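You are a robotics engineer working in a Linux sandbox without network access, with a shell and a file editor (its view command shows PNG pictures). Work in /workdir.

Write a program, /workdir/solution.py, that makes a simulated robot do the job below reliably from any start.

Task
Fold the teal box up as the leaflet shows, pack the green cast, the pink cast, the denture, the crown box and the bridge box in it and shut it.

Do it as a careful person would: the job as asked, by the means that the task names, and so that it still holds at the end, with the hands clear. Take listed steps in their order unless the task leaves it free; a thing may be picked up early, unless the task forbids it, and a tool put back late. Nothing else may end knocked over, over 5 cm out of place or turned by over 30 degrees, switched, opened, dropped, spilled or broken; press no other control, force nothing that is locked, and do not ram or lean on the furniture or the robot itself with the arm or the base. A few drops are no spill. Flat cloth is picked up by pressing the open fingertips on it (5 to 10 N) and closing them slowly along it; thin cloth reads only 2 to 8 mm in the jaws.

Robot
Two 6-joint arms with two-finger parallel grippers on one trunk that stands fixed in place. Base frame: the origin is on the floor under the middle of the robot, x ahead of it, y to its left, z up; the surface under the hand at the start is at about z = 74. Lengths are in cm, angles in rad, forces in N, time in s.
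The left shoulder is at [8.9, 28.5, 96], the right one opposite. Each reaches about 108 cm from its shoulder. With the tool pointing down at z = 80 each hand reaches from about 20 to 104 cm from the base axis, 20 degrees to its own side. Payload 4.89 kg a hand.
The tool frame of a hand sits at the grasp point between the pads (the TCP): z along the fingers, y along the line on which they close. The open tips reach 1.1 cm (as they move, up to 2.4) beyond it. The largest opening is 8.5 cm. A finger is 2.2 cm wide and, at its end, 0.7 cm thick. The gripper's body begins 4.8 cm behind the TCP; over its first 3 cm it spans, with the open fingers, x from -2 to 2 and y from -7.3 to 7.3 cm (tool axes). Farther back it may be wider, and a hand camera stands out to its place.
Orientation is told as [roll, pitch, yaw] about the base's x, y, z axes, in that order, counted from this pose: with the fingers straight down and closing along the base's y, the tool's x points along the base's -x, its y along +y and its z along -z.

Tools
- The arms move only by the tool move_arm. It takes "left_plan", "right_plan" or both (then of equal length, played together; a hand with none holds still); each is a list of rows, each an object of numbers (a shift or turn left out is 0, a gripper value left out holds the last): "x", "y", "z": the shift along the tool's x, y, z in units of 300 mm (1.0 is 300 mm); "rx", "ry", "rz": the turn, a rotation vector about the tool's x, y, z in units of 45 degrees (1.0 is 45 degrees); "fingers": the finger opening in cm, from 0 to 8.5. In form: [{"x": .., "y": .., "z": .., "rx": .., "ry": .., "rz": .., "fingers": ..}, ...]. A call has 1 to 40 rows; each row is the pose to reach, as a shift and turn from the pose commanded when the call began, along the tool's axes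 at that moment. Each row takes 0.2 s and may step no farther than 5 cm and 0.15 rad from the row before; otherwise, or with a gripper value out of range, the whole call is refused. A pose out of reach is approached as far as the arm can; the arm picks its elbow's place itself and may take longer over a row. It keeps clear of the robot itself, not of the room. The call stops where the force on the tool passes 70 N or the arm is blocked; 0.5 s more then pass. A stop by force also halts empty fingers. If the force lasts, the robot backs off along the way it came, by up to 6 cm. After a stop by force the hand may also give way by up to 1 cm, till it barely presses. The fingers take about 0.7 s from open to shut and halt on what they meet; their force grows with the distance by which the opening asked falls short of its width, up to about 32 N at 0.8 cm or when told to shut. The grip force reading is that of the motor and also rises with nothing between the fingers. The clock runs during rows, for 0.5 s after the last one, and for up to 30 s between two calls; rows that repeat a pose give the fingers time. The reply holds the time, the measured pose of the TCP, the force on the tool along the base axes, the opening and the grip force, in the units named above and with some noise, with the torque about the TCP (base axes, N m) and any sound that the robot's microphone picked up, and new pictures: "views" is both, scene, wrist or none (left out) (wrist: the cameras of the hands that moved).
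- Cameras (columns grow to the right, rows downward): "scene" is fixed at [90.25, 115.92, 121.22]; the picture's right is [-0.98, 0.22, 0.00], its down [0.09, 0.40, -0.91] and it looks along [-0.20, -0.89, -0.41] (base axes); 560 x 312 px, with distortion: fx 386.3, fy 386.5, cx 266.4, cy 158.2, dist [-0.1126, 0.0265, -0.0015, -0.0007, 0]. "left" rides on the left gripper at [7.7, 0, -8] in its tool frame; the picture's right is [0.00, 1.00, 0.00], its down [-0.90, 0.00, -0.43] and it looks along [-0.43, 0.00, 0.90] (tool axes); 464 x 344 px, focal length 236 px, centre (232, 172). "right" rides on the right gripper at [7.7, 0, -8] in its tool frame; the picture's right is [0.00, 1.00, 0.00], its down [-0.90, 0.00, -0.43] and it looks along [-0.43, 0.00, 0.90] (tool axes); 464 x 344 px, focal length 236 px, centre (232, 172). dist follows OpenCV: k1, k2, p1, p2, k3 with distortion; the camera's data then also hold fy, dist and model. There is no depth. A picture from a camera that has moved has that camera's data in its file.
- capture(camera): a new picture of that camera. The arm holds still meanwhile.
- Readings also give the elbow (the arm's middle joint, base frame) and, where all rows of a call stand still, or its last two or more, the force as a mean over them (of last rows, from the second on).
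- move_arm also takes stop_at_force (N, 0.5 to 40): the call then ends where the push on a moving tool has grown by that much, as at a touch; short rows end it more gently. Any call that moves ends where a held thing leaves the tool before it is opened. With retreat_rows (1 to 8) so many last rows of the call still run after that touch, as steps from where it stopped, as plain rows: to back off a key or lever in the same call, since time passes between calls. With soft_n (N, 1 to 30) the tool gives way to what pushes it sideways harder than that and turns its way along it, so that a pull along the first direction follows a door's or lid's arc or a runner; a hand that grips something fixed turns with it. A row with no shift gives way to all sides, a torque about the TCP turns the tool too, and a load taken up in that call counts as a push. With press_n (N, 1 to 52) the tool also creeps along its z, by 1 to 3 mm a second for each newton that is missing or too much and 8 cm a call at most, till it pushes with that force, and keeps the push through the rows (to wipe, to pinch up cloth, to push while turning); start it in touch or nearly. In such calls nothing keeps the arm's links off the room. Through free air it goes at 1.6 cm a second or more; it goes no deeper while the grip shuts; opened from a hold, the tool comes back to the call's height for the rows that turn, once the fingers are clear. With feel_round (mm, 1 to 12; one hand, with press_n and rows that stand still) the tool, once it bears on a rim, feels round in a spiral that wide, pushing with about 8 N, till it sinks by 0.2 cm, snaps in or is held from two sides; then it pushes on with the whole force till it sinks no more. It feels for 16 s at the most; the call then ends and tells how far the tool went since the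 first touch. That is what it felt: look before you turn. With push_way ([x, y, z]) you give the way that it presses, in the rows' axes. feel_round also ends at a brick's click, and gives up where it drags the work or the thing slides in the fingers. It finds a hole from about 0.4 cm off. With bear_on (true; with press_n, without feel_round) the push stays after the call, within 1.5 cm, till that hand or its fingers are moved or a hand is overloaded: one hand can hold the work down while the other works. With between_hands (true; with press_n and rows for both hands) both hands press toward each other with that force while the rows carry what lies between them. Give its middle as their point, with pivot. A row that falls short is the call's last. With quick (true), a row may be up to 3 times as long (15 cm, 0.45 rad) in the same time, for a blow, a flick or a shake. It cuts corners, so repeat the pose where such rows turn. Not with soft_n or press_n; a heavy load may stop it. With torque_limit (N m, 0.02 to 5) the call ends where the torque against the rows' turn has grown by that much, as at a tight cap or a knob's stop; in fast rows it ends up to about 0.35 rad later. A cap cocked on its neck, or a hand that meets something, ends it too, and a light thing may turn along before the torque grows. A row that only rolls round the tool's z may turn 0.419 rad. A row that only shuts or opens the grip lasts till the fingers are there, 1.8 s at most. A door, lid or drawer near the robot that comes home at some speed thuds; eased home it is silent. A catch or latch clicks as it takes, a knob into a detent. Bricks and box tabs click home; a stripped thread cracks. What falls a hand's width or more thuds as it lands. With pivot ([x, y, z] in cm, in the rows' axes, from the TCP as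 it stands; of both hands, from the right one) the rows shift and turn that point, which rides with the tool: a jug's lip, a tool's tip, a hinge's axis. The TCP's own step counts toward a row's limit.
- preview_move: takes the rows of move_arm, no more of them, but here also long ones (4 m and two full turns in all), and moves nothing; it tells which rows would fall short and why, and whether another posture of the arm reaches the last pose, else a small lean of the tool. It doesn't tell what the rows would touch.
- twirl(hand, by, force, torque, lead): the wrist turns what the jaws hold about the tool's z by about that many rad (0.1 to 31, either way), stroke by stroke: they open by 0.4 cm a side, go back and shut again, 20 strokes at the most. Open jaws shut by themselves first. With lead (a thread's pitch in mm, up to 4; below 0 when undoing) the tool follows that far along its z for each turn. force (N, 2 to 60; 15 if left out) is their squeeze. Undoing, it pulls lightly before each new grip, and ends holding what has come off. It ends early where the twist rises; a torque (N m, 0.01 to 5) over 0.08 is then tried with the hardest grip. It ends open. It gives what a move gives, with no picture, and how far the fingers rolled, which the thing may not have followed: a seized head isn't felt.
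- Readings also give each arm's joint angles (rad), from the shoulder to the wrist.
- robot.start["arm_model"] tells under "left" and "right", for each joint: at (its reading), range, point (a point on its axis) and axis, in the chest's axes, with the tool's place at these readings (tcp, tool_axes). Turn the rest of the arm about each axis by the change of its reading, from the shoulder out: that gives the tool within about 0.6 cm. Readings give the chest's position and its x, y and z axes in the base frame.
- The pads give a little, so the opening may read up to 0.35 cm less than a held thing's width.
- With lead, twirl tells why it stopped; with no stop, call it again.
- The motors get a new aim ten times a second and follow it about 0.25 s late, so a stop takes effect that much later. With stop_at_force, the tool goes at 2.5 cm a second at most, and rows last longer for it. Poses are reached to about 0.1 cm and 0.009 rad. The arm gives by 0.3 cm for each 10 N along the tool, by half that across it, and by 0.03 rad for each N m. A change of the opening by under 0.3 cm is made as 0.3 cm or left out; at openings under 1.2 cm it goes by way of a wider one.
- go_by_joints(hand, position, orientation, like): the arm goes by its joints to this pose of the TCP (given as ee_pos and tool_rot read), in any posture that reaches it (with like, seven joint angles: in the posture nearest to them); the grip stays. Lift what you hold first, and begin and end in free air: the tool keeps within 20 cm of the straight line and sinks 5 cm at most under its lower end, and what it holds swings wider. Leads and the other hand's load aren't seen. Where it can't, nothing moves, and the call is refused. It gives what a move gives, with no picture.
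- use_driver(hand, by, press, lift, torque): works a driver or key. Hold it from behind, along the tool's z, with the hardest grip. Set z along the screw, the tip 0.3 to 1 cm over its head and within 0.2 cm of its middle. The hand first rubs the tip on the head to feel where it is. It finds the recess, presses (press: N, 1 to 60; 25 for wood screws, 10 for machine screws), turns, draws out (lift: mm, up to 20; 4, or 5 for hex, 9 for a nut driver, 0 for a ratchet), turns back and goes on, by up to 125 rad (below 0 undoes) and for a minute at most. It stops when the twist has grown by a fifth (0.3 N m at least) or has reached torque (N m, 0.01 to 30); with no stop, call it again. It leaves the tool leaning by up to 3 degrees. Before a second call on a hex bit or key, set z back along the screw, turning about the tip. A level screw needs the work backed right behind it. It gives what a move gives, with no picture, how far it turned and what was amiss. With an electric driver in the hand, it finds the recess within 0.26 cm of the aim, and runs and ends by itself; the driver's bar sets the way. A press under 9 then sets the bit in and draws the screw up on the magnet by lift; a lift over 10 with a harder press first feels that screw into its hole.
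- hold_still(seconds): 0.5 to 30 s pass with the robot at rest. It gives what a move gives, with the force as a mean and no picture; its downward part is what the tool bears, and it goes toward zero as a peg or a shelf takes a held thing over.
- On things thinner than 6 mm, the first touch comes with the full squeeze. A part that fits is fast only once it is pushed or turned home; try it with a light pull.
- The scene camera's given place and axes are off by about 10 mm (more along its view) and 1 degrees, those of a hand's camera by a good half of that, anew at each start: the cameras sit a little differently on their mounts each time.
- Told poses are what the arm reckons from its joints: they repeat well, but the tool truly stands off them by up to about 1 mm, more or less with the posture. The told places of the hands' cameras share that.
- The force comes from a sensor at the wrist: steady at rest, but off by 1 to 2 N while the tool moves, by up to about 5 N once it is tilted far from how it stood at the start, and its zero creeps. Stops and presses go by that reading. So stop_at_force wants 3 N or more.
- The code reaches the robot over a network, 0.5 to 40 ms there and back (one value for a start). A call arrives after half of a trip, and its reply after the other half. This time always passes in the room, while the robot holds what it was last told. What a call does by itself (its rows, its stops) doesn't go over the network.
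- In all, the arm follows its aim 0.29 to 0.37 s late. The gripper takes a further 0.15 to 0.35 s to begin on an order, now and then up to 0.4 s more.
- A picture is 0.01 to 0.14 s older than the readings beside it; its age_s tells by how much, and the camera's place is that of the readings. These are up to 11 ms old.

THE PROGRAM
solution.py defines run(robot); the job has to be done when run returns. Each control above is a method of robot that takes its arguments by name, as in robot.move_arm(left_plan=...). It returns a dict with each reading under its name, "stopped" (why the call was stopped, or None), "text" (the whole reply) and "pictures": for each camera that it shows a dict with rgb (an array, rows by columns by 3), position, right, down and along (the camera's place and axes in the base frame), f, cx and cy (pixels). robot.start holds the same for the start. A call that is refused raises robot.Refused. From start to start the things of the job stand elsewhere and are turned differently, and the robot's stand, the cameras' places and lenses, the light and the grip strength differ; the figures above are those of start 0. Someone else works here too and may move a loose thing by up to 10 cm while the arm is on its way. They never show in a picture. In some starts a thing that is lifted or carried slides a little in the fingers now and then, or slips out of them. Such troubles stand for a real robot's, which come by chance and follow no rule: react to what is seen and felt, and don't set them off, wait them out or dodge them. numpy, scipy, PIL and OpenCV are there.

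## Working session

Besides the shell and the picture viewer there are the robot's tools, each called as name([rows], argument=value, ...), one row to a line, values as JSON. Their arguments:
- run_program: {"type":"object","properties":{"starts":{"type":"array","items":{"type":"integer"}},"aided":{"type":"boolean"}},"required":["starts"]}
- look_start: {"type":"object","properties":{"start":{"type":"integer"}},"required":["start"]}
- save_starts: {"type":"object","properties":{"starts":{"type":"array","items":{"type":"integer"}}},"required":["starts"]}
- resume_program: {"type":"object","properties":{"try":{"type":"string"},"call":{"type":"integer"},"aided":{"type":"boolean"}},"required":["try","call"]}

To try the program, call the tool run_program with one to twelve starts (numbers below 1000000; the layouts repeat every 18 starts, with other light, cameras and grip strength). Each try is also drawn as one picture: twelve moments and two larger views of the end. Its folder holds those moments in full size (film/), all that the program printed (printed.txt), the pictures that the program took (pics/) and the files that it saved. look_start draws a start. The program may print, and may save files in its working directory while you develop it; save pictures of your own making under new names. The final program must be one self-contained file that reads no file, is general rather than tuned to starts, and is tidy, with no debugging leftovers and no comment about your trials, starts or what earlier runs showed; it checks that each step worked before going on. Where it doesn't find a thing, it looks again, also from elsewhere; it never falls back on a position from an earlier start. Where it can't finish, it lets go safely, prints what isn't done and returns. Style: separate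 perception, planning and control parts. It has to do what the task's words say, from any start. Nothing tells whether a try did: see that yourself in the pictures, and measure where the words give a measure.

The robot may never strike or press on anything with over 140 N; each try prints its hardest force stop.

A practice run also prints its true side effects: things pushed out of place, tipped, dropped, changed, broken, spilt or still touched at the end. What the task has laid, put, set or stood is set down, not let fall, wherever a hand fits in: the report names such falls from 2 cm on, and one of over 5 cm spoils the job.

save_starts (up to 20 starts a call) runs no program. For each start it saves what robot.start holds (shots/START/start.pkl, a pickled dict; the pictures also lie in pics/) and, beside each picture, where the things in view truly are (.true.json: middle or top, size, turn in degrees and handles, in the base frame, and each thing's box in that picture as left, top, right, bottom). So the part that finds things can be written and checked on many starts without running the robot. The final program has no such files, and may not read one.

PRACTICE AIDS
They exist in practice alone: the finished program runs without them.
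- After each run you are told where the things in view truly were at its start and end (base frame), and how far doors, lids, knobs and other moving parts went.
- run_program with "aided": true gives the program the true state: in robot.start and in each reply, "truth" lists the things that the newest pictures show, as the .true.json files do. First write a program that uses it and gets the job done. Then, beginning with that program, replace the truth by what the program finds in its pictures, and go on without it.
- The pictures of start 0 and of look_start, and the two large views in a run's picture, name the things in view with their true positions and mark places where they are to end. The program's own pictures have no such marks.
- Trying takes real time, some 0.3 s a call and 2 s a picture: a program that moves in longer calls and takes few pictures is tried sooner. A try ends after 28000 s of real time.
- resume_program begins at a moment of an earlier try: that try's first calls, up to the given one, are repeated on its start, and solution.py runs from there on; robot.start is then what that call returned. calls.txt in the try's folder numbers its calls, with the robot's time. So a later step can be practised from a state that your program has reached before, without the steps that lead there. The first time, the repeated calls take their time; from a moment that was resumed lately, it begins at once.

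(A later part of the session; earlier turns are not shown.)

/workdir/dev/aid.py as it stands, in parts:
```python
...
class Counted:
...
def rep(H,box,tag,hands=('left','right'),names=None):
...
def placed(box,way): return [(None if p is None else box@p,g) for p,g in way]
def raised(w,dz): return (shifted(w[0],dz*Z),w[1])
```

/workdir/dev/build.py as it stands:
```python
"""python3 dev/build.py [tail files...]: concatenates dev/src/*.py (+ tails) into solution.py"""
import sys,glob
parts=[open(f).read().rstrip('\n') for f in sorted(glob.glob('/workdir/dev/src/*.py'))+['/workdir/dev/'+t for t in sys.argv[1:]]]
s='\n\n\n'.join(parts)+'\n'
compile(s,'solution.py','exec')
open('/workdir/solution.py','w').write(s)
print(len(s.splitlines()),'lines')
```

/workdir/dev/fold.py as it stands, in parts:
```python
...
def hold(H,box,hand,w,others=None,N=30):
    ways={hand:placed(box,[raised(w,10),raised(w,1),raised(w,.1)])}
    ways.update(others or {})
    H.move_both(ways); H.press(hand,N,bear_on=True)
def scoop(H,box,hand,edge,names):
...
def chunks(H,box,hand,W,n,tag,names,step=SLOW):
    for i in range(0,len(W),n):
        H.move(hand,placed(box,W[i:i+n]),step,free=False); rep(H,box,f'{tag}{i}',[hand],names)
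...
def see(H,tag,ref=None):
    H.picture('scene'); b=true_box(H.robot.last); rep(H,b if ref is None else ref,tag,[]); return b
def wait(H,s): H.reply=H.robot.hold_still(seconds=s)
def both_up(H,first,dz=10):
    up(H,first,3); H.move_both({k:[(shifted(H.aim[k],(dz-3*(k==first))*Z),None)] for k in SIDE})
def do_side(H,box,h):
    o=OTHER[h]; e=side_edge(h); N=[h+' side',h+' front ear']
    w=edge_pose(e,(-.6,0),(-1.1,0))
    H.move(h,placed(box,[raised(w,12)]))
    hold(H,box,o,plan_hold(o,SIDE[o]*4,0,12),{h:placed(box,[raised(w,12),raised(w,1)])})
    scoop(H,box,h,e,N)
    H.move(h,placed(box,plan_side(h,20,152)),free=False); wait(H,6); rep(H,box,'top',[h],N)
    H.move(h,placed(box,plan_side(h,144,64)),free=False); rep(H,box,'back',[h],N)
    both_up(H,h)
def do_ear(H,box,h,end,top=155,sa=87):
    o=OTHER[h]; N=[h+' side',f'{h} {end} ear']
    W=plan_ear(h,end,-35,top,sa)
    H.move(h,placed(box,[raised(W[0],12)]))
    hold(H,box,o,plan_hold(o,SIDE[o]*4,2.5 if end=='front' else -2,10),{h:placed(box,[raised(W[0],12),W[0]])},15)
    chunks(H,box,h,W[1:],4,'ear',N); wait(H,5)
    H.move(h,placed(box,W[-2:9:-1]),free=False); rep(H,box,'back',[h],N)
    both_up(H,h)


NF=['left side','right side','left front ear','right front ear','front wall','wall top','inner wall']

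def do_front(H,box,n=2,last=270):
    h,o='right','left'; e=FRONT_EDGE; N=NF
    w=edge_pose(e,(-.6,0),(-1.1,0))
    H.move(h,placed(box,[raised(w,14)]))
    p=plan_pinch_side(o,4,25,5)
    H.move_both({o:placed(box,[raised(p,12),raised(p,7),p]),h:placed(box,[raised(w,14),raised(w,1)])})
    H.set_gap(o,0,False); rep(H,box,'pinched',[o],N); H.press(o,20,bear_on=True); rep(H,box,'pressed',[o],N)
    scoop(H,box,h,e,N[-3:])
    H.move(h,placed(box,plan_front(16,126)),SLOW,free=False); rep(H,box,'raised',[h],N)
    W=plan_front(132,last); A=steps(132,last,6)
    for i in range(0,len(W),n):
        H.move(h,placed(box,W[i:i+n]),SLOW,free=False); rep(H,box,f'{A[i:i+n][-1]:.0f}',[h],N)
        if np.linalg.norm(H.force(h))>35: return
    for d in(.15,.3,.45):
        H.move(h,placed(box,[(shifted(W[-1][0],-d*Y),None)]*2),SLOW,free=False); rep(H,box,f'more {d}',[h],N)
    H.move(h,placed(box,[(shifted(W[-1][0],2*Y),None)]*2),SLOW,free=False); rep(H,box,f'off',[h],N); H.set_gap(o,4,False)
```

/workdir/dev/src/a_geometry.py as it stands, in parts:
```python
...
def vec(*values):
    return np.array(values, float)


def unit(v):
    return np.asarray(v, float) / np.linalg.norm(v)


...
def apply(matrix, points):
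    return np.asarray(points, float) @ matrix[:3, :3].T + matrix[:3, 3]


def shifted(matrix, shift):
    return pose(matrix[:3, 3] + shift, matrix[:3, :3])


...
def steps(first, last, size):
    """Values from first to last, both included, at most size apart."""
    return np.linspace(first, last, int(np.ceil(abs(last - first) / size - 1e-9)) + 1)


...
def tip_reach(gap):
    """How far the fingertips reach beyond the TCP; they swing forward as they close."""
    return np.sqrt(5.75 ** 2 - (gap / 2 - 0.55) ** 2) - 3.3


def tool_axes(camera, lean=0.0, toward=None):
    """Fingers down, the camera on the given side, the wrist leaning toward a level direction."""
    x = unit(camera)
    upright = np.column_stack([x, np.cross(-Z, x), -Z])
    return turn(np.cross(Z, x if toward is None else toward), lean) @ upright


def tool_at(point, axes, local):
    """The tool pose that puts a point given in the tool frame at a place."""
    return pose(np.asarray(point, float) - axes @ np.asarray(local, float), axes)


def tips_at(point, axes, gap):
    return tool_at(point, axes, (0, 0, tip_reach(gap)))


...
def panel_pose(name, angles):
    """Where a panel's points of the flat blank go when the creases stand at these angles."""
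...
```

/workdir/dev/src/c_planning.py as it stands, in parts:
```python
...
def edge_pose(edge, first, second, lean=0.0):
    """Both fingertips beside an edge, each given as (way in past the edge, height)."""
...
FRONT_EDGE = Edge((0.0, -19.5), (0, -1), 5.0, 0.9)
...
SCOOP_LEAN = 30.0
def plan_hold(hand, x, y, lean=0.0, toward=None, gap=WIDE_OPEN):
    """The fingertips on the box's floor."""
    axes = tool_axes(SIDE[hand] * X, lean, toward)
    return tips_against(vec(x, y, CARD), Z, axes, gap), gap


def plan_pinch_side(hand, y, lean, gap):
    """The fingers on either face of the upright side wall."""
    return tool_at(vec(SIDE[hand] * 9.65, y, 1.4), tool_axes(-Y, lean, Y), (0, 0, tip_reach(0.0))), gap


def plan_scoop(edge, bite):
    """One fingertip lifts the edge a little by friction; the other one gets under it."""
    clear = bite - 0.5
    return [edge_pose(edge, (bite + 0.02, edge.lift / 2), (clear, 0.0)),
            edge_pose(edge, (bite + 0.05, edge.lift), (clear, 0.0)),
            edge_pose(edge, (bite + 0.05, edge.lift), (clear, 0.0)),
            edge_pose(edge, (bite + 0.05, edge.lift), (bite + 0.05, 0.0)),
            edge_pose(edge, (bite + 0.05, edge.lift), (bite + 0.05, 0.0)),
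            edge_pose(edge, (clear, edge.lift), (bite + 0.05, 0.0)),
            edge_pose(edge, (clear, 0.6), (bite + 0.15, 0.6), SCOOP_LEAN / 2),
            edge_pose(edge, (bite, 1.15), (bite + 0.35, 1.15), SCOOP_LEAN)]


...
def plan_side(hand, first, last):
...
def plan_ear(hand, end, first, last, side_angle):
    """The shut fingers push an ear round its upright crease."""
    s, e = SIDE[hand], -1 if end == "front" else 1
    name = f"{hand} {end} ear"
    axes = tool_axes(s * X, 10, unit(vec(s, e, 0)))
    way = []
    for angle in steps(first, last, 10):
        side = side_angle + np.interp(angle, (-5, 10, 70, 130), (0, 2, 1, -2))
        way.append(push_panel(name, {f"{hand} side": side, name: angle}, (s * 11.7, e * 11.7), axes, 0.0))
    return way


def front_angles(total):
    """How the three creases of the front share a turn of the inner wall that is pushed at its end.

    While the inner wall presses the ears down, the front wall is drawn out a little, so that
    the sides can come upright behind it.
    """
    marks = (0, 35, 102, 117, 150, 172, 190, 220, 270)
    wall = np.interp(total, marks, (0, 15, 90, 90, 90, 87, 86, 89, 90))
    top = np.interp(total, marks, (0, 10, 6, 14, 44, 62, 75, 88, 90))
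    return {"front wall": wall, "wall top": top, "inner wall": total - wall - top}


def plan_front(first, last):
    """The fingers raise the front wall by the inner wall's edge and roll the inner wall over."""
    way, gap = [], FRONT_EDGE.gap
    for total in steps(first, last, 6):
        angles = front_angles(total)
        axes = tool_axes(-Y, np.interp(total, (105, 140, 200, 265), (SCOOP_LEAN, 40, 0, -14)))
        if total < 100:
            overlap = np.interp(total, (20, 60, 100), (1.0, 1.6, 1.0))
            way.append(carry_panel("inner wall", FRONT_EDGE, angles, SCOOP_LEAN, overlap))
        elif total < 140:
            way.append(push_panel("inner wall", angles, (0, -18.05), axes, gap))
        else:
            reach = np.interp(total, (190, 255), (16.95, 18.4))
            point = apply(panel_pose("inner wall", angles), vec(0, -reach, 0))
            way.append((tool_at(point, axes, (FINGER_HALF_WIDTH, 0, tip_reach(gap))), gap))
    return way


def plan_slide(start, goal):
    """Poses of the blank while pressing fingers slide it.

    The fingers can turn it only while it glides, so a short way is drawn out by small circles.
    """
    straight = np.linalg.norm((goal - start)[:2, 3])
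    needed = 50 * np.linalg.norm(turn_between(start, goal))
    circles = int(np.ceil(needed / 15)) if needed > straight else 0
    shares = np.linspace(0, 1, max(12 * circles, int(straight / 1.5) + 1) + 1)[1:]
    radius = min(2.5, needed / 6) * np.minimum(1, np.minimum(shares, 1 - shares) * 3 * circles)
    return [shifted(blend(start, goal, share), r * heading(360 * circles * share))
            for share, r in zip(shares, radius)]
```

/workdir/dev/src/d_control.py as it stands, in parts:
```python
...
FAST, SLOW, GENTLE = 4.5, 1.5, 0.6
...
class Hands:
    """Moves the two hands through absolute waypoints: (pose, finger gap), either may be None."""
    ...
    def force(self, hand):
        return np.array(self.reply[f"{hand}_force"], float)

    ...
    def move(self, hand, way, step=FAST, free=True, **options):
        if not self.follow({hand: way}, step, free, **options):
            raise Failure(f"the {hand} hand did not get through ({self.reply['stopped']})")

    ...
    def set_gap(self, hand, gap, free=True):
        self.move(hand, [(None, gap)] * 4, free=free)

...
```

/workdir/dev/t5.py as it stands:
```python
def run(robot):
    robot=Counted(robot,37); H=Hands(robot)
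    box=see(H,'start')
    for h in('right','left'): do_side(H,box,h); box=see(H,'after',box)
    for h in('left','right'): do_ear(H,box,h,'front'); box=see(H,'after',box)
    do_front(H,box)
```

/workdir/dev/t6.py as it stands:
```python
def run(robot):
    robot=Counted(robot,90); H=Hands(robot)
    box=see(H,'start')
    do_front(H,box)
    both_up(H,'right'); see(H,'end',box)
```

resume_program(try="runs/015_start0", call=90, aided=true)

```text
start 0: the program crashed; ended at 212 s after 19 calls; force stops 0; side effects: case box inner is still touched; case box left side is still touched; picture: runs/021_start0/film.png
truly, at the start (base frame, cm): teal box middle [70.1, 18.4, 74.1], turned -26.0 degrees; green cast middle [87.8, 61.0, 75.3], turned 139.0 degrees; teal box inside top [70.2, 18.5, 74.3], turned -26.0 degrees; pink cast middle [102.7, 57.6, 75.3], turned 34.0 degrees; denture middle [52.0, -7.0, 75.0], turned -132.0 degrees; crown box middle [71.9, -9.0, 75.1], turned -21.0 degrees; bridge box middle [44.0, 12.1, 75.1], turned -93.0 degrees; teal box left back ear middle [63.7, 33.5, 74.1], turned to 0.0 degrees (shut 90.0, open 0.0); teal box left side middle [59.0, 23.9, 74.1], turned to 0.0 degrees (shut 90.0, open 0.0); teal box inner wall middle [62.5, 3.1, 74.1], turned to -0.0 degrees (shut 90.0, open 0.0); teal box left lid wing middle [69.5, 42.8, 74.1], turned to 0.0 degrees (shut 90.0, open 0.0); teal box wall top middle [63.9, 5.8, 74.1], turned to -0.0 degrees (shut 90.0, open 0.0); teal box front wall middle [65.2, 8.6, 74.1], turned to -0.0 degrees (shut 90.0, open 0.0); teal box left front ear middle [54.2, 14.2, 74.1], turned to -0.0 degrees (shut 90.0, open 0.0); teal box back wall middle [74.9, 28.2, 74.1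], turned to -0.0 degrees (shut 90.0, open 0.0); teal box right front ear middle [76.4, 3.2, 74.1], turned to -0.0 degrees (shut 90.0, open 0.0)
truly, at the end (base frame, cm): teal box middle [55.4, 5.9, 74.1], turned -66.0 degrees; green cast middle [87.8, 61.0, 75.3], turned 139.0 degrees; teal box inside top [55.5, 5.9, 74.3], turned -66.0 degrees; pink cast middle [102.7, 57.6, 75.3], turned 34.0 degrees; denture middle [56.0, -31.1, 75.0], turned -132.0 degrees; crown box middle [66.0, -36.0, 75.1], turned -21.0 degrees; teal box inner wall middle [51.0, 3.9, 79.3], turned to 11.2 degrees (shut 90.0, open 0.0); teal box wall top middle [48.3, 2.7, 79.7], turned to 86.0 degrees (shut 90.0, open 0.0); teal box left side middle [51.4, 14.7, 76.9], turned to 89.8 degrees (shut 90.0, open 0.0); teal box left back ear middle [61.2, 19.1, 76.9], turned to 0.1 degrees (shut 90.0, open 0.0); teal box front wall middle [47.9, 2.5, 76.9], turned to 90.7 degrees (shut 90.0, open 0.0); teal box left front ear middle [45.6, 8.9, 76.9], turned to 93.1 degrees (shut 90.0, open 0.0); teal box right front ear middle [52.2, -3.1, 76.8], turned to 115.4 degrees (shut 90.0, open 0.0); teal box right side middle [59.3, -2.9, 76.9], turned to 91.5 degrees (shut 90.0, open 0.0); teal box back wall middle [65.3, 10.3, 74.1], turned to 0.0 degrees (shut 90.0, open 0.0); teal box left lid wing middle [70.5, 25.0, 74.2], turned to 0.0 degrees (shut 90.0, open 0.0)
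truly, parts that move: teal box left back ear turns from 90 (shut) to 0 (open) degrees: 0 at the start, 0 to 0.1 on the way, 0.1 at the end; teal box left side turns from 90 (shut) to 0 (open) degrees: 0 at the start, 0 to 90.2 on the way, 89.8 at the end; teal box inner wall turns from 90 (shut) to 0 (open) degrees: -0 at the start, -0 to 13.5 on the way, 11.2 at the end; teal box left lid wing turns from 90 (shut) to 0 (open) degrees: 0 at the start, 0 to 0 on the way, 0 at the end; teal box wall top turns from 90 (shut) to 0 (open) degrees: -0 at the start, -0 to 86 on the way, 86 at the end; teal box front wall turns from 90 (shut) to 0 (open) degrees: -0 at the start, -0 to 90.7 on the way, 90.7 at the end; teal box left front ear turns from 90 (shut) to 0 (open) degrees: -0 at the start, -0 to 93.1 on the way, 93.1 at the end; teal box back wall turns from 90 (shut) to 0 (open) degrees: -0 at the start, -0 to -0 on the way, 0 at the end
0 box 0.01,-0.10,-0.3 z74.1 tl0 |l [-9.59  4.08  1.4 ] F[-2.4 -4.1 20.6] g0.29 | LS=90 LFE=78 RFE=78 FW=-0 WT=0 IW=0
[96] beside t=191 box 0.02,-0.09,-0.4 z74.1 tl0 |r [ -0.13 -21.37   0.01] F[ 0.1 -0.1  0.3] g5.04 | FW=-0 WT=0 IW=0
[97] bite 0.20 push 6.6 t=193 box 0.05,-0.01,-0.5 z74.1 tl0 |r [ -0.1  -20.94   0.03] F[ 1.7 -6.8  1.1] g5.04 | FW=-0 WT=-0 IW=-0
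[98] A up t=194 box 0.06,0.09,-0.1 z74.1 tl0 |r [ -0.09 -20.82   0.49] F[ 0.7 -5.7 -0.1] g5.04 | FW=3 WT=2 IW=1
[99] B in t=195 box 0.07,0.13,-0.0 z74.1 tl0 |r [  0.14 -20.88   0.44] F[ 0.7 -4.5  0. ] g5.04 | FW=3 WT=2 IW=1
[100] lean t=197 box 0.09,0.15,0.1 z74.2 tl0 |r [  0.02 -20.12   0.58] F[ 2.2 -0.3  0.2] g5.04 | FW=6 WT=3 IW=3
[101] raised t=202 box 0.14,0.21,0.4 z74.1 tl0 |r [-0.02 -6.25  9.65] F[ 2.6 -2.   3.5] g5.04 | LS=90 RS=73 LFE=90 RFE=95 FW=90 WT=22 IW=8
[102] 138 t=203 box 0.14,0.22,0.4 z74.1 tl0 |r [-0.05 -5.29  9.01] F[ 2.6 -2.8  4. ] g5.07 | LS=90 RS=73 LFE=90 RFE=98 FW=90 WT=30 IW=12
[103] 150 t=204 box 0.14,0.22,0.4 z74.1 tl0 |r [-0.03 -4.68  8.36] F[ 1.4 -1.6  4.1] g5.07 | LS=90 RS=74 LFE=90 RFE=102 FW=90 WT=40 IW=14
[104] 162 t=205 box 0.13,0.22,0.4 z74.1 tl0 |r [-0.07 -4.41  7.71] F[1.9 0.  5.2] g5.07 | LS=90 RS=75 LFE=90 RFE=106 FW=90 WT=50 IW=14
[105] 174 t=206 box 0.13,0.21,0.3 z74.1 tl0 |r [-0.04 -4.27  7.09] F[1.1 1.5 6.5] g5.07 | LS=90 RS=78 LFE=90 RFE=110 FW=90 WT=59 IW=14
[106] 186 t=208 box 0.13,0.20,0.3 z74.1 tl0 |r [-0.08 -4.17  6.43] F[ 1.   1.6 10.6] g5.07 | LS=90 RS=82 LFE=90 RFE=115 FW=90 WT=69 IW=12
[107] 198 t=209 box 0.15,0.22,0.4 z74.1 tl0 |r [-0.03 -4.05  5.61] F[ 0.5 -1.   9.9] g5.07 | LS=90 RS=90 LFE=90 RFE=116 FW=90 WT=84 IW=11
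[108] 210 t=210 box 0.15,0.21,0.3 z74.1 tl0 |r [-0.05 -4.08  5.4 ] F[ 0.5 -8.8 23.2] g5.25 | LS=90 RS=91 LFE=90 RFE=116 FW=91 WT=86 IW=11
Traceback (most recent call last):
  File "solution.py", line 591, in run
    do_front(H,box)
    ~~~~~~~~^^^^^^^
  File "solution.py", line 581, in do_front
    H.move(h,placed(box,W[i:i+n]),SLOW,free=False); rep(H,box,f'{A[i:i+n][-1]:.0f}',[h],N)
    ~~~~~~^^^^^^^^^^^^^^^^^^^^^^^^^^^^^^^^^^^^^^^^
  File "solution.py", line 449, in move
    raise Failure(f"the {hand} hand did not get through ({self.reply['stopped']})")
<run_path>.Failure: the right hand did not get through (None)
```

```bash
cd /workdir && python3 - <<'EOF'
s=open('dev/src/c_planning.py').read()
a=s.index('def plan_pinch_side'); b=s.index('def plan_scoop')
s=s[:a]+s[b:]
s=s.replace("(0, 15, 90, 90, 90, 87, 86, 89, 90)","(0, 15, 90, 90, 90, 89, 89, 90, 90)").replace("(0, 10, 6, 14, 44, 62, 75, 88, 90)","(0, 10, 6, 14, 46, 69, 86, 92, 90)")
s=s.replace("(-5, 10, 70, 130), (0, 2, 1, -2)","(-5, 10, 70, 130), (0, 0, 0, -2)")
open('dev/src/c_planning.py','w').write(s)
s=open('dev/fold.py').read()
a=s.index("    p=plan_pinch_side"); b=s.index("    scoop(H,box,h,e,N[-3:])")
s=s[:a]+"    hold(H,box,o,plan_hold(o,-4,5.5,32,unit([-1,1,0]),0),{h:placed(box,[raised(w,14),raised(w,1)])})\n"+s[b:]
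s=s.replace("; H.set_gap(o,4,False)","")
s=s.replace("plan_side(h,20,152)","plan_side(h,20,160)").replace("plan_side(h,144,64)","plan_side(h,152,72)").replace("top=155,sa=87","top=150,sa=90").replace("plan_ear(h,end,-35,top,sa)","plan_ear(h,end,-60,top,sa)").replace("W[-2:9:-1]","W[-2:11:-1]").replace("chunks(H,box,h,W[1:],4,'ear',N)","chunks(H,box,h,W[1:],6,'ear',N)")
open('dev/fold.py','w').write(s)
EOF
echo "    both_up(H,'right'); see(H,'end',box)" >> dev/t5.py; python3 dev/build.py aid.py fold.py t5.py
```

```text
587 lines
```

resume_program(try="runs/011_start0", call=37, aided=true)

```text
start 0: the program crashed; ended at 212 s after 75 calls; force stops 0; side effects: case box is still touched; case box inner is still touched; picture: runs/022_start0/film.png
truly, at the start (base frame, cm): teal box middle [70.1, 18.4, 74.1], turned -26.0 degrees; green cast middle [87.8, 61.0, 75.3], turned 139.0 degrees; teal box inside top [70.2, 18.5, 74.3], turned -26.0 degrees; pink cast middle [102.7, 57.6, 75.3], turned 34.0 degrees; denture middle [52.0, -7.0, 75.0], turned -132.0 degrees; crown box middle [71.9, -9.0, 75.1], turned -21.0 degrees; bridge box middle [44.0, 12.1, 75.1], turned -93.0 degrees; teal box left back ear middle [63.7, 33.5, 74.1], turned to 0.0 degrees (shut 90.0, open 0.0); teal box left side middle [59.0, 23.9, 74.1], turned to 0.0 degrees (shut 90.0, open 0.0); teal box inner wall middle [62.5, 3.1, 74.1], turned to -0.0 degrees (shut 90.0, open 0.0); teal box left lid wing middle [69.5, 42.8, 74.1], turned to 0.0 degrees (shut 90.0, open 0.0); teal box wall top middle [63.9, 5.8, 74.1], turned to -0.0 degrees (shut 90.0, open 0.0); teal box front wall middle [65.2, 8.6, 74.1], turned to -0.0 degrees (shut 90.0, open 0.0);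 teal box left front ear middle [54.2, 14.2, 74.1], turned to -0.0 degrees (shut 90.0, open 0.0); teal box back wall middle [74.9, 28.2, 74.1], turned to -0.0 degrees (shut 90.0, open 0.0); teal box right front ear middle [76.4, 3.2, 74.1], turned to -0.0 degrees (shut 90.0, open 0.0)
truly, at the end (base frame, cm): teal box middle [55.0, 5.8, 74.1], turned -67.0 degrees; green cast middle [87.8, 61.0, 75.3], turned 139.0 degrees; teal box inside top [55.1, 5.8, 74.3], turned -67.0 degrees; pink cast middle [102.7, 57.6, 75.3], turned 34.0 degrees; denture middle [56.0, -31.1, 75.0], turned -132.0 degrees; crown box middle [66.0, -36.0, 75.1], turned -21.0 degrees; teal box inner wall middle [48.9, 3.2, 77.0], turned to 64.0 degrees (shut 90.0, open 0.0); teal box wall top middle [47.7, 2.7, 79.6], turned to 96.4 degrees (shut 90.0, open 0.0); teal box front wall middle [47.4, 2.5, 76.9], turned to 88.9 degrees (shut 90.0, open 0.0); teal box back wall middle [65.0, 10.0, 74.2], turned to 0.0 degrees (shut 90.0, open 0.0); teal box left back ear middle [59.9, 20.2, 76.9], turned to -36.1 degrees (shut 90.0, open 0.0); teal box left side middle [51.2, 14.6, 76.9], turned to 90.1 degrees (shut 90.0, open 0.0); teal box right side middle [58.8, -3.1, 76.9], turned to 90.1 degrees (shut 90.0, open 0.0); teal box lid middle [74.6, 14.1, 74.2], turned to -0.0 degrees (shut 90.0, open 0.0); teal box right back ear middle [68.8, -0.6, 76.9], turned to -33.1 degrees (shut 90.0, open 0.0); teal box left lid wing middle [70.5, 24.7, 74.2], turned to 0.0 degrees (shut 90.0, open 0.0)
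truly, parts that move: teal box left back ear turns from 90 (shut) to 0 (open) degrees: 0 at the start, -66.3 to 0.1 on the way, -36.1 at the end; teal box left side turns from 90 (shut) to 0 (open) degrees: 0 at the start, 0 to 157.1 on the way, 90.1 at the end; teal box inner wall turns from 90 (shut) to 0 (open) degrees: -0 at the start, -0 to 64 on the way, 64 at the end; teal box left lid wing turns from 90 (shut) to 0 (open) degrees: 0 at the start, 0 to 0 on the way, 0 at the end; teal box wall top turns from 90 (shut) to 0 (open) degrees: -0 at the start, -0 to 98.5 on the way, 96.4 at the end; teal box front wall turns from 90 (shut) to 0 (open) degrees: -0 at the start, -0 to 91 on the way, 88.9 at the end; teal box left front ear turns from 90 (shut) to 0 (open) degrees: -0 at the start, -66.4 to 144 on the way, 89.5 at the end; teal box back wall turns from 90 (shut) to 0 (open) degrees: -0 at the start, -0 to -0 on the way, 0 at the end
0.09,0.21,0.4 z74.1 tl0 |r [-0.03 -6.27  9.64] F[ 1.4 -4.   1.9] g4.97 | LS=85 RS=84 LFE=96 RFE=95 FW=91 WT=17 IW=13
[100] 138 t=199 box 0.09,0.21,0.3 z74.1 tl0 |r [-0.04 -5.25  9.04] F[ 2.3 -3.1  4. ] g4.99 | LS=84 RS=84 LFE=98 RFE=96 FW=91 WT=29 IW=13
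[101] 150 t=200 box 0.09,0.21,0.4 z74.1 tl0 |r [-0.06 -4.63  8.31] F[ 2.9 -0.7  4.4] g4.97 | LS=84 RS=84 LFE=97 RFE=96 FW=91 WT=41 IW=13
[102] 162 t=201 box 0.10,0.22,0.3 z74.1 tl0 |r [-0.08 -4.33  7.65] F[ 0.5 -1.   5.4] g4.99 | LS=84 RS=84 LFE=96 RFE=95 FW=91 WT=51 IW=13
[103] 174 t=202 box 0.08,0.23,0.3 z74.1 tl0 |r [-0.08 -4.04  6.99] F[0.2 0.7 7.1] g4.99 | LS=85 RS=85 LFE=97 RFE=97 FW=91 WT=62 IW=13
[104] 186 t=203 box 0.08,0.22,0.3 z74.1 tl0 |r [-0.06 -3.98  6.1 ] F[0.  0.9 6.2] g4.99 | LS=87 RS=87 LFE=96 RFE=96 FW=89 WT=78 IW=12
[105] 198 t=204 box 0.10,0.23,0.2 z74.1 tl0 |r [-0.05 -3.85  5.28] F[-1.6 -0.3  4.8] g4.99 | LS=89 RS=89 LFE=91 RFE=90 FW=90 WT=91 IW=10
[106] 210 t=205 box 0.10,0.23,0.3 z74.1 tl0 |r [-0.05 -3.78  4.6 ] F[-0.7 -1.2  7.7] g4.99 | LS=90 RS=90 LFE=90 RFE=90 FW=90 WT=98 IW=16
[107] 222 t=206 box 0.10,0.23,0.3 z74.1 tl0 |r [-0.04 -3.8   3.88] F[-0.6  0.7  7.5] g4.99 | LS=90 RS=90 LFE=90 RFE=90 FW=90 WT=98 IW=28
[108] 234 t=207 box 0.10,0.23,0.3 z74.1 tl0 |r [-0.02 -4.12  3.04] F[-0.7  2.4  5.6] g4.99 | LS=90 RS=90 LFE=90 RFE=90 FW=90 WT=98 IW=43
[109] 246 t=208 box 0.11,0.22,0.3 z74.1 tl0 |r [ 0.01 -4.64  2.25] F[-0.5  2.8  4.1] g4.99 | LS=90 RS=90 LFE=90 RFE=90 FW=90 WT=98 IW=58
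[110] 258 t=209 box 0.12,0.21,0.3 z74.1 tl0 |r [ 0.01 -4.93  2.15] F[ 0.  12.4  9.6] g5.04 | LS=90 RS=90 LFE=90 RFE=90 FW=89 WT=97 IW=63
[111] 270 t=210 box 0.08,-0.13,-0.5 z74.1 tl0 |r [-0.04 -5.35  2.14] F[-2.3 23.7 10.1] g5.07 | LS=90 RS=90 LFE=90 RFE=90 FW=89 WT=97 IW=64
Traceback (most recent call last):
  File "solution.py", line 586, in run
    do_front(H,box)
    ~~~~~~~~^^^^^^^
  File "solution.py", line 577, in do_front
    H.move(h,placed(box,[(shifted(W[-1][0],-d*Y),None)]*2),SLOW,free=False); rep(H,box,f'more {d}',[h],N)
    ~~~~~~^^^^^^^^^^^^^^^^^^^^^^^^^^^^^^^^^^^^^^^^^^^^^^^^^^^^^^^^^^^^^^^^^
  File "solution.py", line 444, in move
    raise Failure(f"the {hand} hand did not get through ({self.reply['stopped']})")
<run_path>.Failure: the right hand did not get through (None)
```

```bash
cd /workdir && cat $(ls -d runs/* | tail -1)/printed.txt | grep -E "top|back|after|ear[0-9]"
```

```text
[48] top t=101 box -0.03,0.06,0.2 z74.1 tl0 |r [6.02 0.01 2.28] F[ 5.7 -0.5  4.3] g8.53 | RS=156 RFE=-62
[49] back t=104 box -0.02,0.06,0.2 z74.1 tl0 |r [12.06 -0.1   3.86] F[-1.2  0.1  0.4] g8.53 | RS=91 RFE=-33
[52] after t=106 box -0.03,0.05,0.2 z74.2 tl0 | RS=91 RFE=-33 RBE=-33
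[62] top t=129 box 0.13,0.09,-0.2 z74.1 tl0 |l [-5.9   0.05  2.16] F[-5.4 -0.5  4. ] g8.53 | LS=157 LFE=-66
[63] back t=132 box 0.11,0.07,-0.1 z74.1 tl0 |l [-12.07  -0.06   3.79] F[-2.2 -0.9  0.6] g8.53 | LS=92 LFE=-36
[66] after t=134 box 0.11,0.06,-0.1 z74.2 tl0 | LS=92 RS=91 LFE=-36 RFE=-33 LBE=-36 RBE=-33
[70] ear0 t=141 box -0.01,0.02,-0.0 z74.1 tl0 |l [-10.86 -11.74   2.21] F[-1.1 -1.   0.5] g0.00 | LS=92 LFE=-0
[71] ear6 t=143 box 0.02,0.04,-0.1 z74.1 tl0 |l [ -7.16 -11.24   2.16] F[-3.6 -2.5  1. ] g0.00 | LS=92 LFE=53
[72] ear12 t=145 box 0.02,0.05,-0.2 z74.1 tl0 |l [-5.52 -7.38  2.33] F[-0.3 -2.5  0.7] g0.00 | LS=92 LFE=117
[73] ear18 t=146 box 0.02,0.05,-0.2 z74.1 tl0 |l [-6.27 -5.43  2.27] F[-0.2 -2.   0.9] g0.00 | LS=87 LFE=144
[75] back t=154 box 0.02,0.07,-0.1 z74.1 tl0 |l [ -7.1  -11.18   2.22] F[-0.4 -0.8  0.2] g0.00 | LS=85 LFE=84
[78] after t=156 box 0.01,0.06,-0.1 z74.2 tl0 | LS=85 RS=91 LFE=84 RFE=-33 RBE=-33
[82] ear0 t=163 box 0.01,0.03,-0.0 z74.1 tl0 |r [ 10.98 -11.74   2.26] F[ 1.   0.6 -0.2] g0.00 | RS=91 RFE=-2
[83] ear6 t=165 box 0.01,0.02,-0.1 z74.1 tl0 |r [  7.21 -11.19   2.27] F[ 3.7 -1.4  0.6] g0.00 | RS=92 RFE=53
[84] ear12 t=167 box 0.02,0.03,-0.0 z74.1 tl0 |r [ 5.54 -7.44  2.31] F[ 0.1 -0.9  0.5] g0.00 | RS=91 RFE=116
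[85] ear18 t=168 box 0.02,0.02,-0.1 z74.1 tl0 |r [ 6.33 -5.39  2.31] F[-0.  -0.8  0.4] g0.00 | RS=87 RFE=144
[87] back t=176 box 0.02,0.02,-0.0 z74.1 tl0 |r [  7.08 -11.15   2.22] F[0.3 0.5 0. ] g0.00 | RS=84 RFE=84
[90] after t=179 box 0.02,0.02,-0.0 z74.2 tl0 | LS=85 RS=84 LFE=84 RFE=84 LBE=-36
Traceback (most recent call last):
```

```bash
cd /workdir && python3 - <<'EOF'
s=open('dev/src/c_planning.py').read()
a=s.index("    marks = (0, 35"); b=s.index('    return {"front wall": wall')
s=s[:a]+'''    marks = (0, 35, 102, 117, 150, 172, 190, 210, 240, 255, 270)
    wall = np.interp(total, marks, (0, 15, 90, 90, 90, 89, 89, 90, 90, 90, 90))
    top = np.interp(total, marks, (0, 10, 6, 14, 46, 69, 86, 96, 96, 80, 70))
'''+s[b:]
s=s.replace("np.interp(total, (190, 255), (16.95, 18.4))","np.interp(total, (190, 238, 270), (16.95, 18.4, 18.2))")
open('dev/src/c_planning.py','w').write(s)
s=open('dev/fold.py').read()
s=s.replace("""    H.move(h,placed(box,plan_front(16,126)),SLOW,free=False); rep(H,box,'raised',[h],N)
    W=plan_front(132,last); A=steps(132,last,6)""","""    H.move(h,placed(box,plan_front(16,228)),SLOW,free=False); rep(H,box,'raised',[h],N)
    W=plan_front(234,last); A=steps(234,last,6)""").replace("def do_front(H,box,n=2","def do_front(H,box,n=1").replace("placed(box,W[i:i+n]),SLOW,free=False); rep(H,box,f'{A[i:i+n]","placed(box,W[i:i+n]*2),SLOW,free=False); rep(H,box,f'{A[i:i+n]")
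open('dev/fold.py','w').write(s)
EOF
python3 dev/build.py aid.py fold.py t6.py
```

```text
585 lines
```

resume_program(try="runs/022_start0", call=90, aided=true)

```text
start 0: the program ran to its end; ended at 217 s after 24 calls; force stops 0; side effects: none; picture: runs/023_start0/film.png
truly, at the start (base frame, cm): teal box middle [70.1, 18.4, 74.1], turned -26.0 degrees; green cast middle [87.8, 61.0, 75.3], turned 139.0 degrees; teal box inside top [70.2, 18.5, 74.3], turned -26.0 degrees; pink cast middle [102.7, 57.6, 75.3], turned 34.0 degrees; denture middle [52.0, -7.0, 75.0], turned -132.0 degrees; crown box middle [71.9, -9.0, 75.1], turned -21.0 degrees; bridge box middle [44.0, 12.1, 75.1], turned -93.0 degrees; teal box left back ear middle [63.7, 33.5, 74.1], turned to 0.0 degrees (shut 90.0, open 0.0); teal box left side middle [59.0, 23.9, 74.1], turned to 0.0 degrees (shut 90.0, open 0.0); teal box inner wall middle [62.5, 3.1, 74.1], turned to -0.0 degrees (shut 90.0, open 0.0); teal box left lid wing middle [69.5, 42.8, 74.1], turned to 0.0 degrees (shut 90.0, open 0.0); teal box wall top middle [63.9, 5.8, 74.1], turned to -0.0 degrees (shut 90.0, open 0.0); teal box front wall middle [65.2, 8.6, 74.1], turned to -0.0 degrees (shut 90.0, open 0.0); teal box left front ear middle [54.2, 14.2, 74.1], turned to -0.0 degrees (shut 90.0, open 0.0); teal box back wall middle [74.9, 28.2, 74.1], turned to -0.0 degrees (shut 90.0, open 0.0); teal box right front ear middle [76.4, 3.2, 74.1], turned to -0.0 degrees (shut 90.0, open 0.0)
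truly, at the end (base frame, cm): teal box middle [54.9, 5.9, 74.2], turned -68.0 degrees; green cast middle [87.8, 61.0, 75.3], turned 139.0 degrees; teal box inside top [55.0, 5.9, 74.3], turned -68.0 degrees; pink cast middle [102.7, 57.6, 75.3], turned 34.0 degrees; denture middle [56.0, -31.1, 75.0], turned -132.0 degrees; crown box middle [66.0, -36.0, 75.1], turned -21.0 degrees; bridge box middle [47.0, -22.0, 75.1], turned -93.0 degrees; teal box inner wall middle [46.3, 2.4, 80.7], turned to 36.9 degrees (shut 90.0, open 0.0); teal box left back ear middle [60.0, 20.2, 76.9], turned to -36.1 degrees (shut 90.0, open 0.0); teal box left side middle [51.2, 14.8, 76.9], turned to 90.5 degrees (shut 90.0, open 0.0); teal box wall top middle [44.2, 1.5, 78.8], turned to 56.3 degrees (shut 90.0, open 0.0); teal box front wall middle [45.7, 2.1, 76.3], turned to 51.2 degrees (shut 90.0, open 0.0); teal box back wall middle [65.0, 10.0, 74.1], turned to -0.0 degrees (shut 90.0, open 0.0); teal box right front ear middle [50.0, -3.3, 76.9], turned to 87.7 degrees (shut 90.0, open 0.0); teal box left front ear middle [45.0, 9.0, 76.9], turned to 87.7 degrees (shut 90.0, open 0.0); teal box right side middle [58.5, -3.1, 76.9], turned to 90.5 degrees (shut 90.0, open 0.0)
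truly, parts that move: teal box left back ear turns from 90 (shut) to 0 (open) degrees: 0 at the start, -66.3 to 0.1 on the way, -36.1 at the end; teal box left side turns from 90 (shut) to 0 (open) degrees: 0 at the start, 0 to 157.1 on the way, 90.5 at the end; teal box inner wall turns from 90 (shut) to 0 (open) degrees: -0 at the start, -0 to 66.9 on the way, 36.9 at the end; teal box left lid wing turns from 90 (shut) to 0 (open) degrees: 0 at the start, 0 to 0 on the way, 0 at the end; teal box wall top turns from 90 (shut) to 0 (open) degrees: -0 at the start, -0 to 98.5 on the way, 56.3 at the end; teal box front wall turns from 90 (shut) to 0 (open) degrees: -0 at the start, -0 to 90.5 on the way, 51.2 at the end; teal box left front ear turns from 90 (shut) to 0 (open) degrees: -0 at the start, -66.4 to 144 on the way, 87.7 at the end; teal box back wall turns from 90 (shut) to 0 (open) degrees: -0 at the start, -0 to -0 on the way, -0 at the end
[91] start t=179 box 0.00,0.00,-0.0 z74.2 tl0 | LS=85 RS=84 LFE=84 RFE=84 LBE=-36
[95] beside t=187 box 0.01,0.03,0.1 z74.1 tl0 |r [ -0.15 -21.39   0.01] F[ 0.2 -0.3  0.2] g4.97 | FW=0 WT=0 IW=0
[96] bite 0.20 push 6.6 t=188 box 0.02,0.06,0.1 z74.1 tl0 |r [ -0.14 -20.91   0.04] F[ 0.2 -6.9  1.4] g4.97 | FW=0 WT=0 IW=-0
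[97] A up t=190 box 0.04,0.09,0.0 z74.1 tl0 |r [ -0.18 -20.83   0.46] F[-0.5 -5.3 -0.1] g4.97 | FW=3 WT=2 IW=1
[98] B in t=191 box 0.06,0.12,0.1 z74.1 tl0 |r [  0.11 -20.83   0.45] F[-0.1 -4.5 -0.2] g4.97 | FW=3 WT=2 IW=1
[99] lean t=193 box 0.08,0.17,0.2 z74.1 tl0 |r [  0.   -20.15   0.61] F[ 1.8 -1.8  1.2] g4.97 | FW=6 WT=3 IW=3
[100] raised t=201 box 0.11,0.21,0.2 z74.1 tl0 |r [ 0.   -3.78  3.17] F[-0.6  1.3  6. ] g4.99 | LS=90 RS=90 LFE=93 RFE=93 FW=90 WT=98 IW=38
[101] 234 t=202 box 0.11,0.21,0.2 z74.1 tl0 |r [ 0.03 -3.91  2.7 ] F[-0.7  1.9  5.1] g4.99 | LS=90 RS=90 LFE=92 RFE=92 FW=90 WT=98 IW=44
[102] 240 t=203 box 0.11,0.20,0.2 z74.1 tl0 |r [ 0.02 -4.2   2.29] F[-0.2  2.4  4.3] g4.99 | LS=90 RS=90 LFE=91 RFE=91 FW=90 WT=98 IW=51
[103] 246 t=204 box 0.11,0.20,0.2 z74.1 tl0 |r [ 0.02 -4.57  2.05] F[-0.6  3.4  2.9] g4.99 | LS=90 RS=90 LFE=90 RFE=90 FW=90 WT=98 IW=58
[104] 252 t=205 box 0.10,0.20,0.2 z74.1 tl0 |r [ 0.03 -4.87  2.02] F[0.1 6.9 1.8] g4.97 | LS=90 RS=90 LFE=90 RFE=90 FW=89 WT=97 IW=63
[105] 258 t=207 box 0.09,0.11,-0.2 z74.1 tl0 |r [ 0.   -5.01  2.03] F[-2.  15.2 -1.4] g4.97 | LS=90 RS=90 LFE=90 RFE=90 FW=89 WT=97 IW=63
[106] 264 t=208 box 0.04,-0.05,-0.6 z74.1 tl0 |r [-0.06 -5.25  2.1 ] F[-3.2 17.4  1.8] g4.99 | LS=90 RS=90 LFE=90 RFE=90 FW=89 WT=96 IW=64
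[107] 270 t=209 box 0.04,-0.26,-1.1 z74.1 tl0 |r [-0.06 -5.53  2.26] F[-2.6 21.6  2. ] g5.04 | LS=90 RS=90 LFE=90 RFE=90 FW=89 WT=96 IW=64
[108] more 0.15 t=210 box 0.06,-0.38,-1.3 z74.1 tl0 |r [-0.06 -5.62  2.23] F[-4.4 24.4  1. ] g5.04 | LS=90 RS=90 LFE=90 RFE=90 FW=89 WT=96 IW=65
[109] more 0.3 t=211 box 0.05,-0.45,-1.4 z74.1 tl0 |r [-0.09 -5.71  2.27] F[-4.3 25.6  0.5] g5.04 | LS=90 RS=90 LFE=90 RFE=90 FW=89 WT=95 IW=66
[110] more 0.45 t=212 box 0.05,-0.52,-1.6 z74.1 tl0 |r [-0.1  -5.78  2.24] F[-2.9 27.6  2.3] g5.04 | LS=90 RS=90 LFE=90 RFE=90 FW=89 WT=94 IW=67
[111] off t=213 box 0.06,-0.48,-1.6 z74.1 tl0 |r [-0.   -4.36  1.84] F[-2.   1.6  0.3] g4.99 | LS=90 RS=90 LFE=90 RFE=90 FW=88 WT=92 IW=55
[114] end t=217 box -0.05,-0.27,-1.6 z74.2 tl0 | LS=90 RS=90 LFE=88 RFE=88 LBE=-36 FW=51 WT=56 IW=37
```

```bash
cd /workdir && python3 - <<'EOF'
s=open('dev/src/c_planning.py').read()
s=s.replace('''def plan_slide''','''def plan_roll(first, last):
    """One finger rolls the inner wall over while the other one backs the front wall."""
    way = []
    for total in steps(first, last, 5):
        placed = panel_pose("inner wall", front_angles(total))
        reach = np.interp(total, (100, 150, 185, 215, 245), (18.5, 17.9, 17.6, 18.1, 18.9))
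        point, normal = apply(placed, vec(0, -reach, 0)), placed[:3, :3] @ -Z
        axes = tool_axes(X, np.interp(total, (120, 180), (SCOOP_LEAN, 0)), -Y)
        inward = -axes[:, 1]
        corners = [-0.35 * inward, 0.35 * inward, 0.95 * inward - 0.65 * axes[:, 2]]
        tip = point + normal * max(-corner @ normal for corner in corners) - 0.35 * inward
        gap = 5.0 if total < 205 else tip[1] + np.interp(total, (205, 235), (9.4, 8.4))
        way.append((tool_at(tip, axes, (0, -gap / 2, tip_reach(gap))), gap))
    return way


def plan_slide''').replace("(0, 10, 6, 14, 46, 69, 86, 96, 96, 80, 70)","(0, 10, 6, 14, 46, 69, 86, 96, 96, 94, 90)")
open('dev/src/c_planning.py','w').write(s)
s=open('dev/fold.py').read()
s=s[:s.index('def do_front')]+'''
def do_front(H,box):
    h,o='right','left'; e=FRONT_EDGE; N=NF
    w=edge_pose(e,(-.6,0),(-1.1,0))
    H.move(h,placed(box,[raised(w,14)]))
    hold(H,box,o,plan_hold(o,-3.5,5.5,25,unit([-1,1,0]),0),{h:placed(box,[raised(w,14),raised(w,1)])})
    scoop(H,box,h,e,N[-3:])
    H.move(h,placed(box,plan_front(16,99)),SLOW,free=False); wait(H,2); rep(H,box,'raised',[h],N)
    H.move(h,placed(box,plan_front(94,40)),SLOW,free=False); rep(H,box,'back',[h],N)
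def do_roll(H,box,n=2):
    h='right'; N=NF
    W=plan_roll(40,250); A=steps(40,250,5)
    H.move(h,[(shifted(H.aim[h],box[:3,:3]@vec(0,-3,0)),None)]+placed(box,[(shifted(W[0][0],vec(0,-3,0)),5),W[0]]))
    H.move(h,placed(box,W[1:21]),SLOW,free=False); rep(H,box,'roll',[h],N)
    for i in range(21,len(W),n):
        H.move(h,placed(box,W[i:i+n]),SLOW,free=False); rep(H,box,f'{A[i:i+n][-1]:.0f}',[h],N)
        if np.linalg.norm(H.force(h))>25: return
    for g in(2.4,1.9,1.4,0):
        H.move(h,placed(box,[(tips_at(vec(0,-8.35+max(g,.95)/2,1.3),tool_axes(X),g),g)]*3),free=False); rep(H,box,f'pinch {g} {H.reply["right_grasp_force"]}',[h],N)
    wait(H,3); rep(H,box,f'pinched',[h],N)
    H.set_gap(h,3,False); rep(H,box,'open',[h],N)
'''
open('dev/fold.py','w').write(s)
EOF
cat > dev/t6.py <<'EOF'
def run(robot):
    robot=Counted(robot,90); H=Hands(robot)
    box=see(H,'start')
    do_front(H,box); box=see(H,'raised',box); do_roll(H,box)
    both_up(H,'right'); see(H,'end',box)
EOF
python3 dev/build.py aid.py fold.py t6.py
```

```text
608 lines
```

resume_program(try="runs/022_start0", call=90, aided=true)

```text
start 0: the program ran to its end; ended at 238 s after 35 calls; force stops 0; side effects: none; picture: runs/024_start0/film.png
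truly, at the start (base frame, cm): teal box middle [70.1, 18.4, 74.1], turned -26.0 degrees; green cast middle [87.8, 61.0, 75.3], turned 139.0 degrees; teal box inside top [70.2, 18.5, 74.3], turned -26.0 degrees; pink cast middle [102.7, 57.6, 75.3], turned 34.0 degrees; denture middle [52.0, -7.0, 75.0], turned -132.0 degrees; crown box middle [71.9, -9.0, 75.1], turned -21.0 degrees; bridge box middle [44.0, 12.1, 75.1], turned -93.0 degrees; teal box left back ear middle [63.7, 33.5, 74.1], turned to 0.0 degrees (shut 90.0, open 0.0); teal box left side middle [59.0, 23.9, 74.1], turned to 0.0 degrees (shut 90.0, open 0.0); teal box inner wall middle [62.5, 3.1, 74.1], turned to -0.0 degrees (shut 90.0, open 0.0); teal box left lid wing middle [69.5, 42.8, 74.1], turned to 0.0 degrees (shut 90.0, open 0.0); teal box wall top middle [63.9, 5.8, 74.1], turned to -0.0 degrees (shut 90.0, open 0.0); teal box front wall middle [65.2, 8.6, 74.1], turned to -0.0 degrees (shut 90.0, open 0.0); teal box left front ear middle [54.2, 14.2, 74.1], turned to -0.0 degrees (shut 90.0, open 0.0); teal box back wall middle [74.9, 28.2, 74.1], turned to -0.0 degrees (shut 90.0, open 0.0); teal box right front ear middle [76.4, 3.2, 74.1], turned to -0.0 degrees (shut 90.0, open 0.0)
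truly, at the end (base frame, cm): teal box middle [55.7, 6.1, 74.2], turned -66.0 degrees; green cast middle [87.8, 61.0, 75.3], turned 139.0 degrees; teal box inside top [55.8, 6.2, 74.3], turned -66.0 degrees; pink cast middle [102.7, 57.6, 75.3], turned 34.0 degrees; denture middle [56.0, -31.1, 75.0], turned -132.0 degrees; crown box middle [66.0, -36.0, 75.1], turned -21.0 degrees; bridge box middle [47.0, -22.0, 75.1], turned -93.0 degrees; teal box inner wall middle [47.7, 2.6, 80.0], turned to 51.7 degrees (shut 90.0, open 0.0); teal box wall top middle [45.2, 1.5, 78.8], turned to 57.5 degrees (shut 90.0, open 0.0); teal box front wall middle [46.7, 2.1, 76.3], turned to 51.9 degrees (shut 90.0, open 0.0); teal box left side middle [51.8, 15.0, 76.9], turned to 90.2 degrees (shut 90.0, open 0.0); teal box left back ear middle [60.4, 20.7, 76.9], turned to -36.0 degrees (shut 90.0, open 0.0); teal box right front ear middle [51.1, -3.2, 76.9], turned to 87.5 degrees (shut 90.0, open 0.0); teal box left front ear middle [45.7, 9.1, 76.9], turned to 87.5 degrees (shut 90.0, open 0.0); teal box back wall middle [65.7, 10.6, 74.2], turned to -0.0 degrees (shut 90.0, open 0.0); teal box right side middle [59.6, -2.7, 76.9], turned to 90.2 degrees (shut 90.0, open 0.0)
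truly, parts that move: teal box left back ear turns from 90 (shut) to 0 (open) degrees: 0 at the start, -36.1 to 0 on the way, -36 at the end; teal box left side turns from 90 (shut) to 0 (open) degrees: 0 at the start, 0 to 90.2 on the way, 90.2 at the end; teal box inner wall turns from 90 (shut) to 0 (open) degrees: -0 at the start, -0 to 91.7 on the way, 51.7 at the end; teal box left lid wing turns from 90 (shut) to 0 (open) degrees: 0 at the start, 0 to 0 on the way, 0 at the end; teal box wall top turns from 90 (shut) to 0 (open) degrees: -0 at the start, -0 to 98.5 on the way, 57.5 at the end; teal box front wall turns from 90 (shut) to 0 (open) degrees: -0 at the start, -0 to 90.8 on the way, 51.9 at the end; teal box left front ear turns from 90 (shut) to 0 (open) degrees: -0 at the start, -0 to 95.9 on the way, 87.5 at the end; teal box back wall turns from 90 (shut) to 0 (open) degrees: -0 at the start, -0 to -0 on the way, -0 at the end
=84 LFE=92 RFE=92 FW=91 WT=30 IW=13
[106] 150 t=211 box 0.02,0.01,-0.0 z74.1 tl0 |r [-0.05 -7.5   7.62] F[ 0.9 -1.3  5.2] g4.99 | LS=84 RS=84 LFE=93 RFE=94 FW=91 WT=41 IW=13
[107] 160 t=212 box 0.01,0.02,-0.1 z74.1 tl0 |r [-0.03 -7.27  7.19] F[0.3 0.2 5.5] g4.99 | LS=84 RS=84 LFE=95 RFE=95 FW=91 WT=50 IW=13
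[108] 170 t=213 box 0.01,0.01,-0.0 z74.1 tl0 |r [-0.03 -7.17  6.71] F[1.2 0.9 5.3] g4.99 | LS=85 RS=85 LFE=96 RFE=96 FW=91 WT=61 IW=13
[109] 180 t=214 box 0.01,0.00,-0.1 z74.1 tl0 |r [-0.03 -7.16  6.22] F[0.7 0.  4.5] g4.99 | LS=86 RS=86 LFE=95 RFE=95 FW=89 WT=74 IW=13
[110] 190 t=215 box 0.00,0.01,-0.1 z74.1 tl0 |r [-0.05 -7.13  5.57] F[0.3 0.6 4.9] g4.99 | LS=88 RS=88 LFE=94 RFE=94 FW=88 WT=83 IW=13
[111] 200 t=216 box 0.01,0.01,-0.1 z74.1 tl0 |r [-0.03 -7.02  4.95] F[ 0.5 -0.   4.2] g4.99 | LS=90 RS=90 LFE=92 RFE=92 FW=90 WT=92 IW=11
[112] 210 t=218 box 0.01,0.02,-0.1 z74.1 tl0 |r [-0.06 -6.8   4.3 ] F[0.7 0.5 5.8] g4.76 | LS=90 RS=90 LFE=91 RFE=91 FW=90 WT=98 IW=15
[113] 220 t=219 box 0.01,0.02,-0.1 z74.1 tl0 |r [-0.03 -6.69  3.7 ] F[0.3 0.9 6.7] g4.37 | LS=90 RS=90 LFE=90 RFE=90 FW=90 WT=98 IW=26
[114] 230 t=221 box 0.01,0.02,-0.1 z74.1 tl0 |r [ 0.02 -6.69  2.88] F[-0.5  0.9  4. ] g3.77 | LS=90 RS=90 LFE=90 RFE=90 FW=90 WT=98 IW=38
[115] 240 t=223 box 0.01,0.02,-0.1 z74.1 tl0 |r [-0.05 -6.81  2.25] F[0.4 2.1 4.6] g3.25 | LS=90 RS=90 LFE=90 RFE=90 FW=90 WT=98 IW=47
[116] 250 t=224 box 0.01,0.00,-0.1 z74.1 tl0 |r [-0.03 -7.02  1.7 ] F[0.3 2.2 3.4] g2.55 | LS=90 RS=90 LFE=90 RFE=90 FW=90 WT=98 IW=58
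[117] pinch 2.4 1.4 t=226 box 0.01,0.00,-0.1 z74.1 tl0 |r [-0.03 -7.06  1.51] F[-0.2  2.6  3.8] g2.55 | LS=90 RS=90 LFE=90 RFE=90 FW=90 WT=98 IW=60
[118] pinch 1.9 12.8 t=227 box -0.00,0.00,-0.2 z74.1 tl0 |r [-0.03 -7.16  1.54] F[0.8 6.4 2.8] g2.37 | LS=90 RS=90 LFE=90 RFE=90 FW=89 WT=96 IW=64
[119] pinch 1.4 18.6 t=229 box 0.03,-0.02,-0.2 z74.1 tl0 |r [-0.05 -7.33  1.55] F[0.3 9.5 4.4] g2.08 | LS=90 RS=90 LFE=90 RFE=90 FW=89 WT=87 IW=77
[120] pinch 0 23.5 t=230 box 0.02,-0.03,-0.2 z74.1 tl0 |r [-0.06 -7.44  1.56] F[ 0.  11.6  3.5] g1.85 | LS=90 RS=90 LFE=90 RFE=90 FW=89 WT=81 IW=87
[121] pinched t=234 box 0.02,-0.08,-0.4 z74.1 tl0 |r [-0.06 -7.53  1.56] F[-0.2  9.6  4.6] g1.72 | LS=90 RS=90 LFE=90 RFE=90 FW=89 WT=78 IW=92
[122] open t=236 box 0.02,-0.07,-0.3 z74.1 tl0 |r [ 0.   -7.49  1.67] F[0.3 2.1 0.1] g2.99 | LS=90 RS=90 LFE=90 RFE=90 FW=88 WT=74 IW=86
[125] end t=238 box -0.04,0.37,-0.3 z74.2 tl0 | LS=90 RS=90 LFE=88 RFE=88 LBE=-36 FW=52 WT=58 IW=52
```

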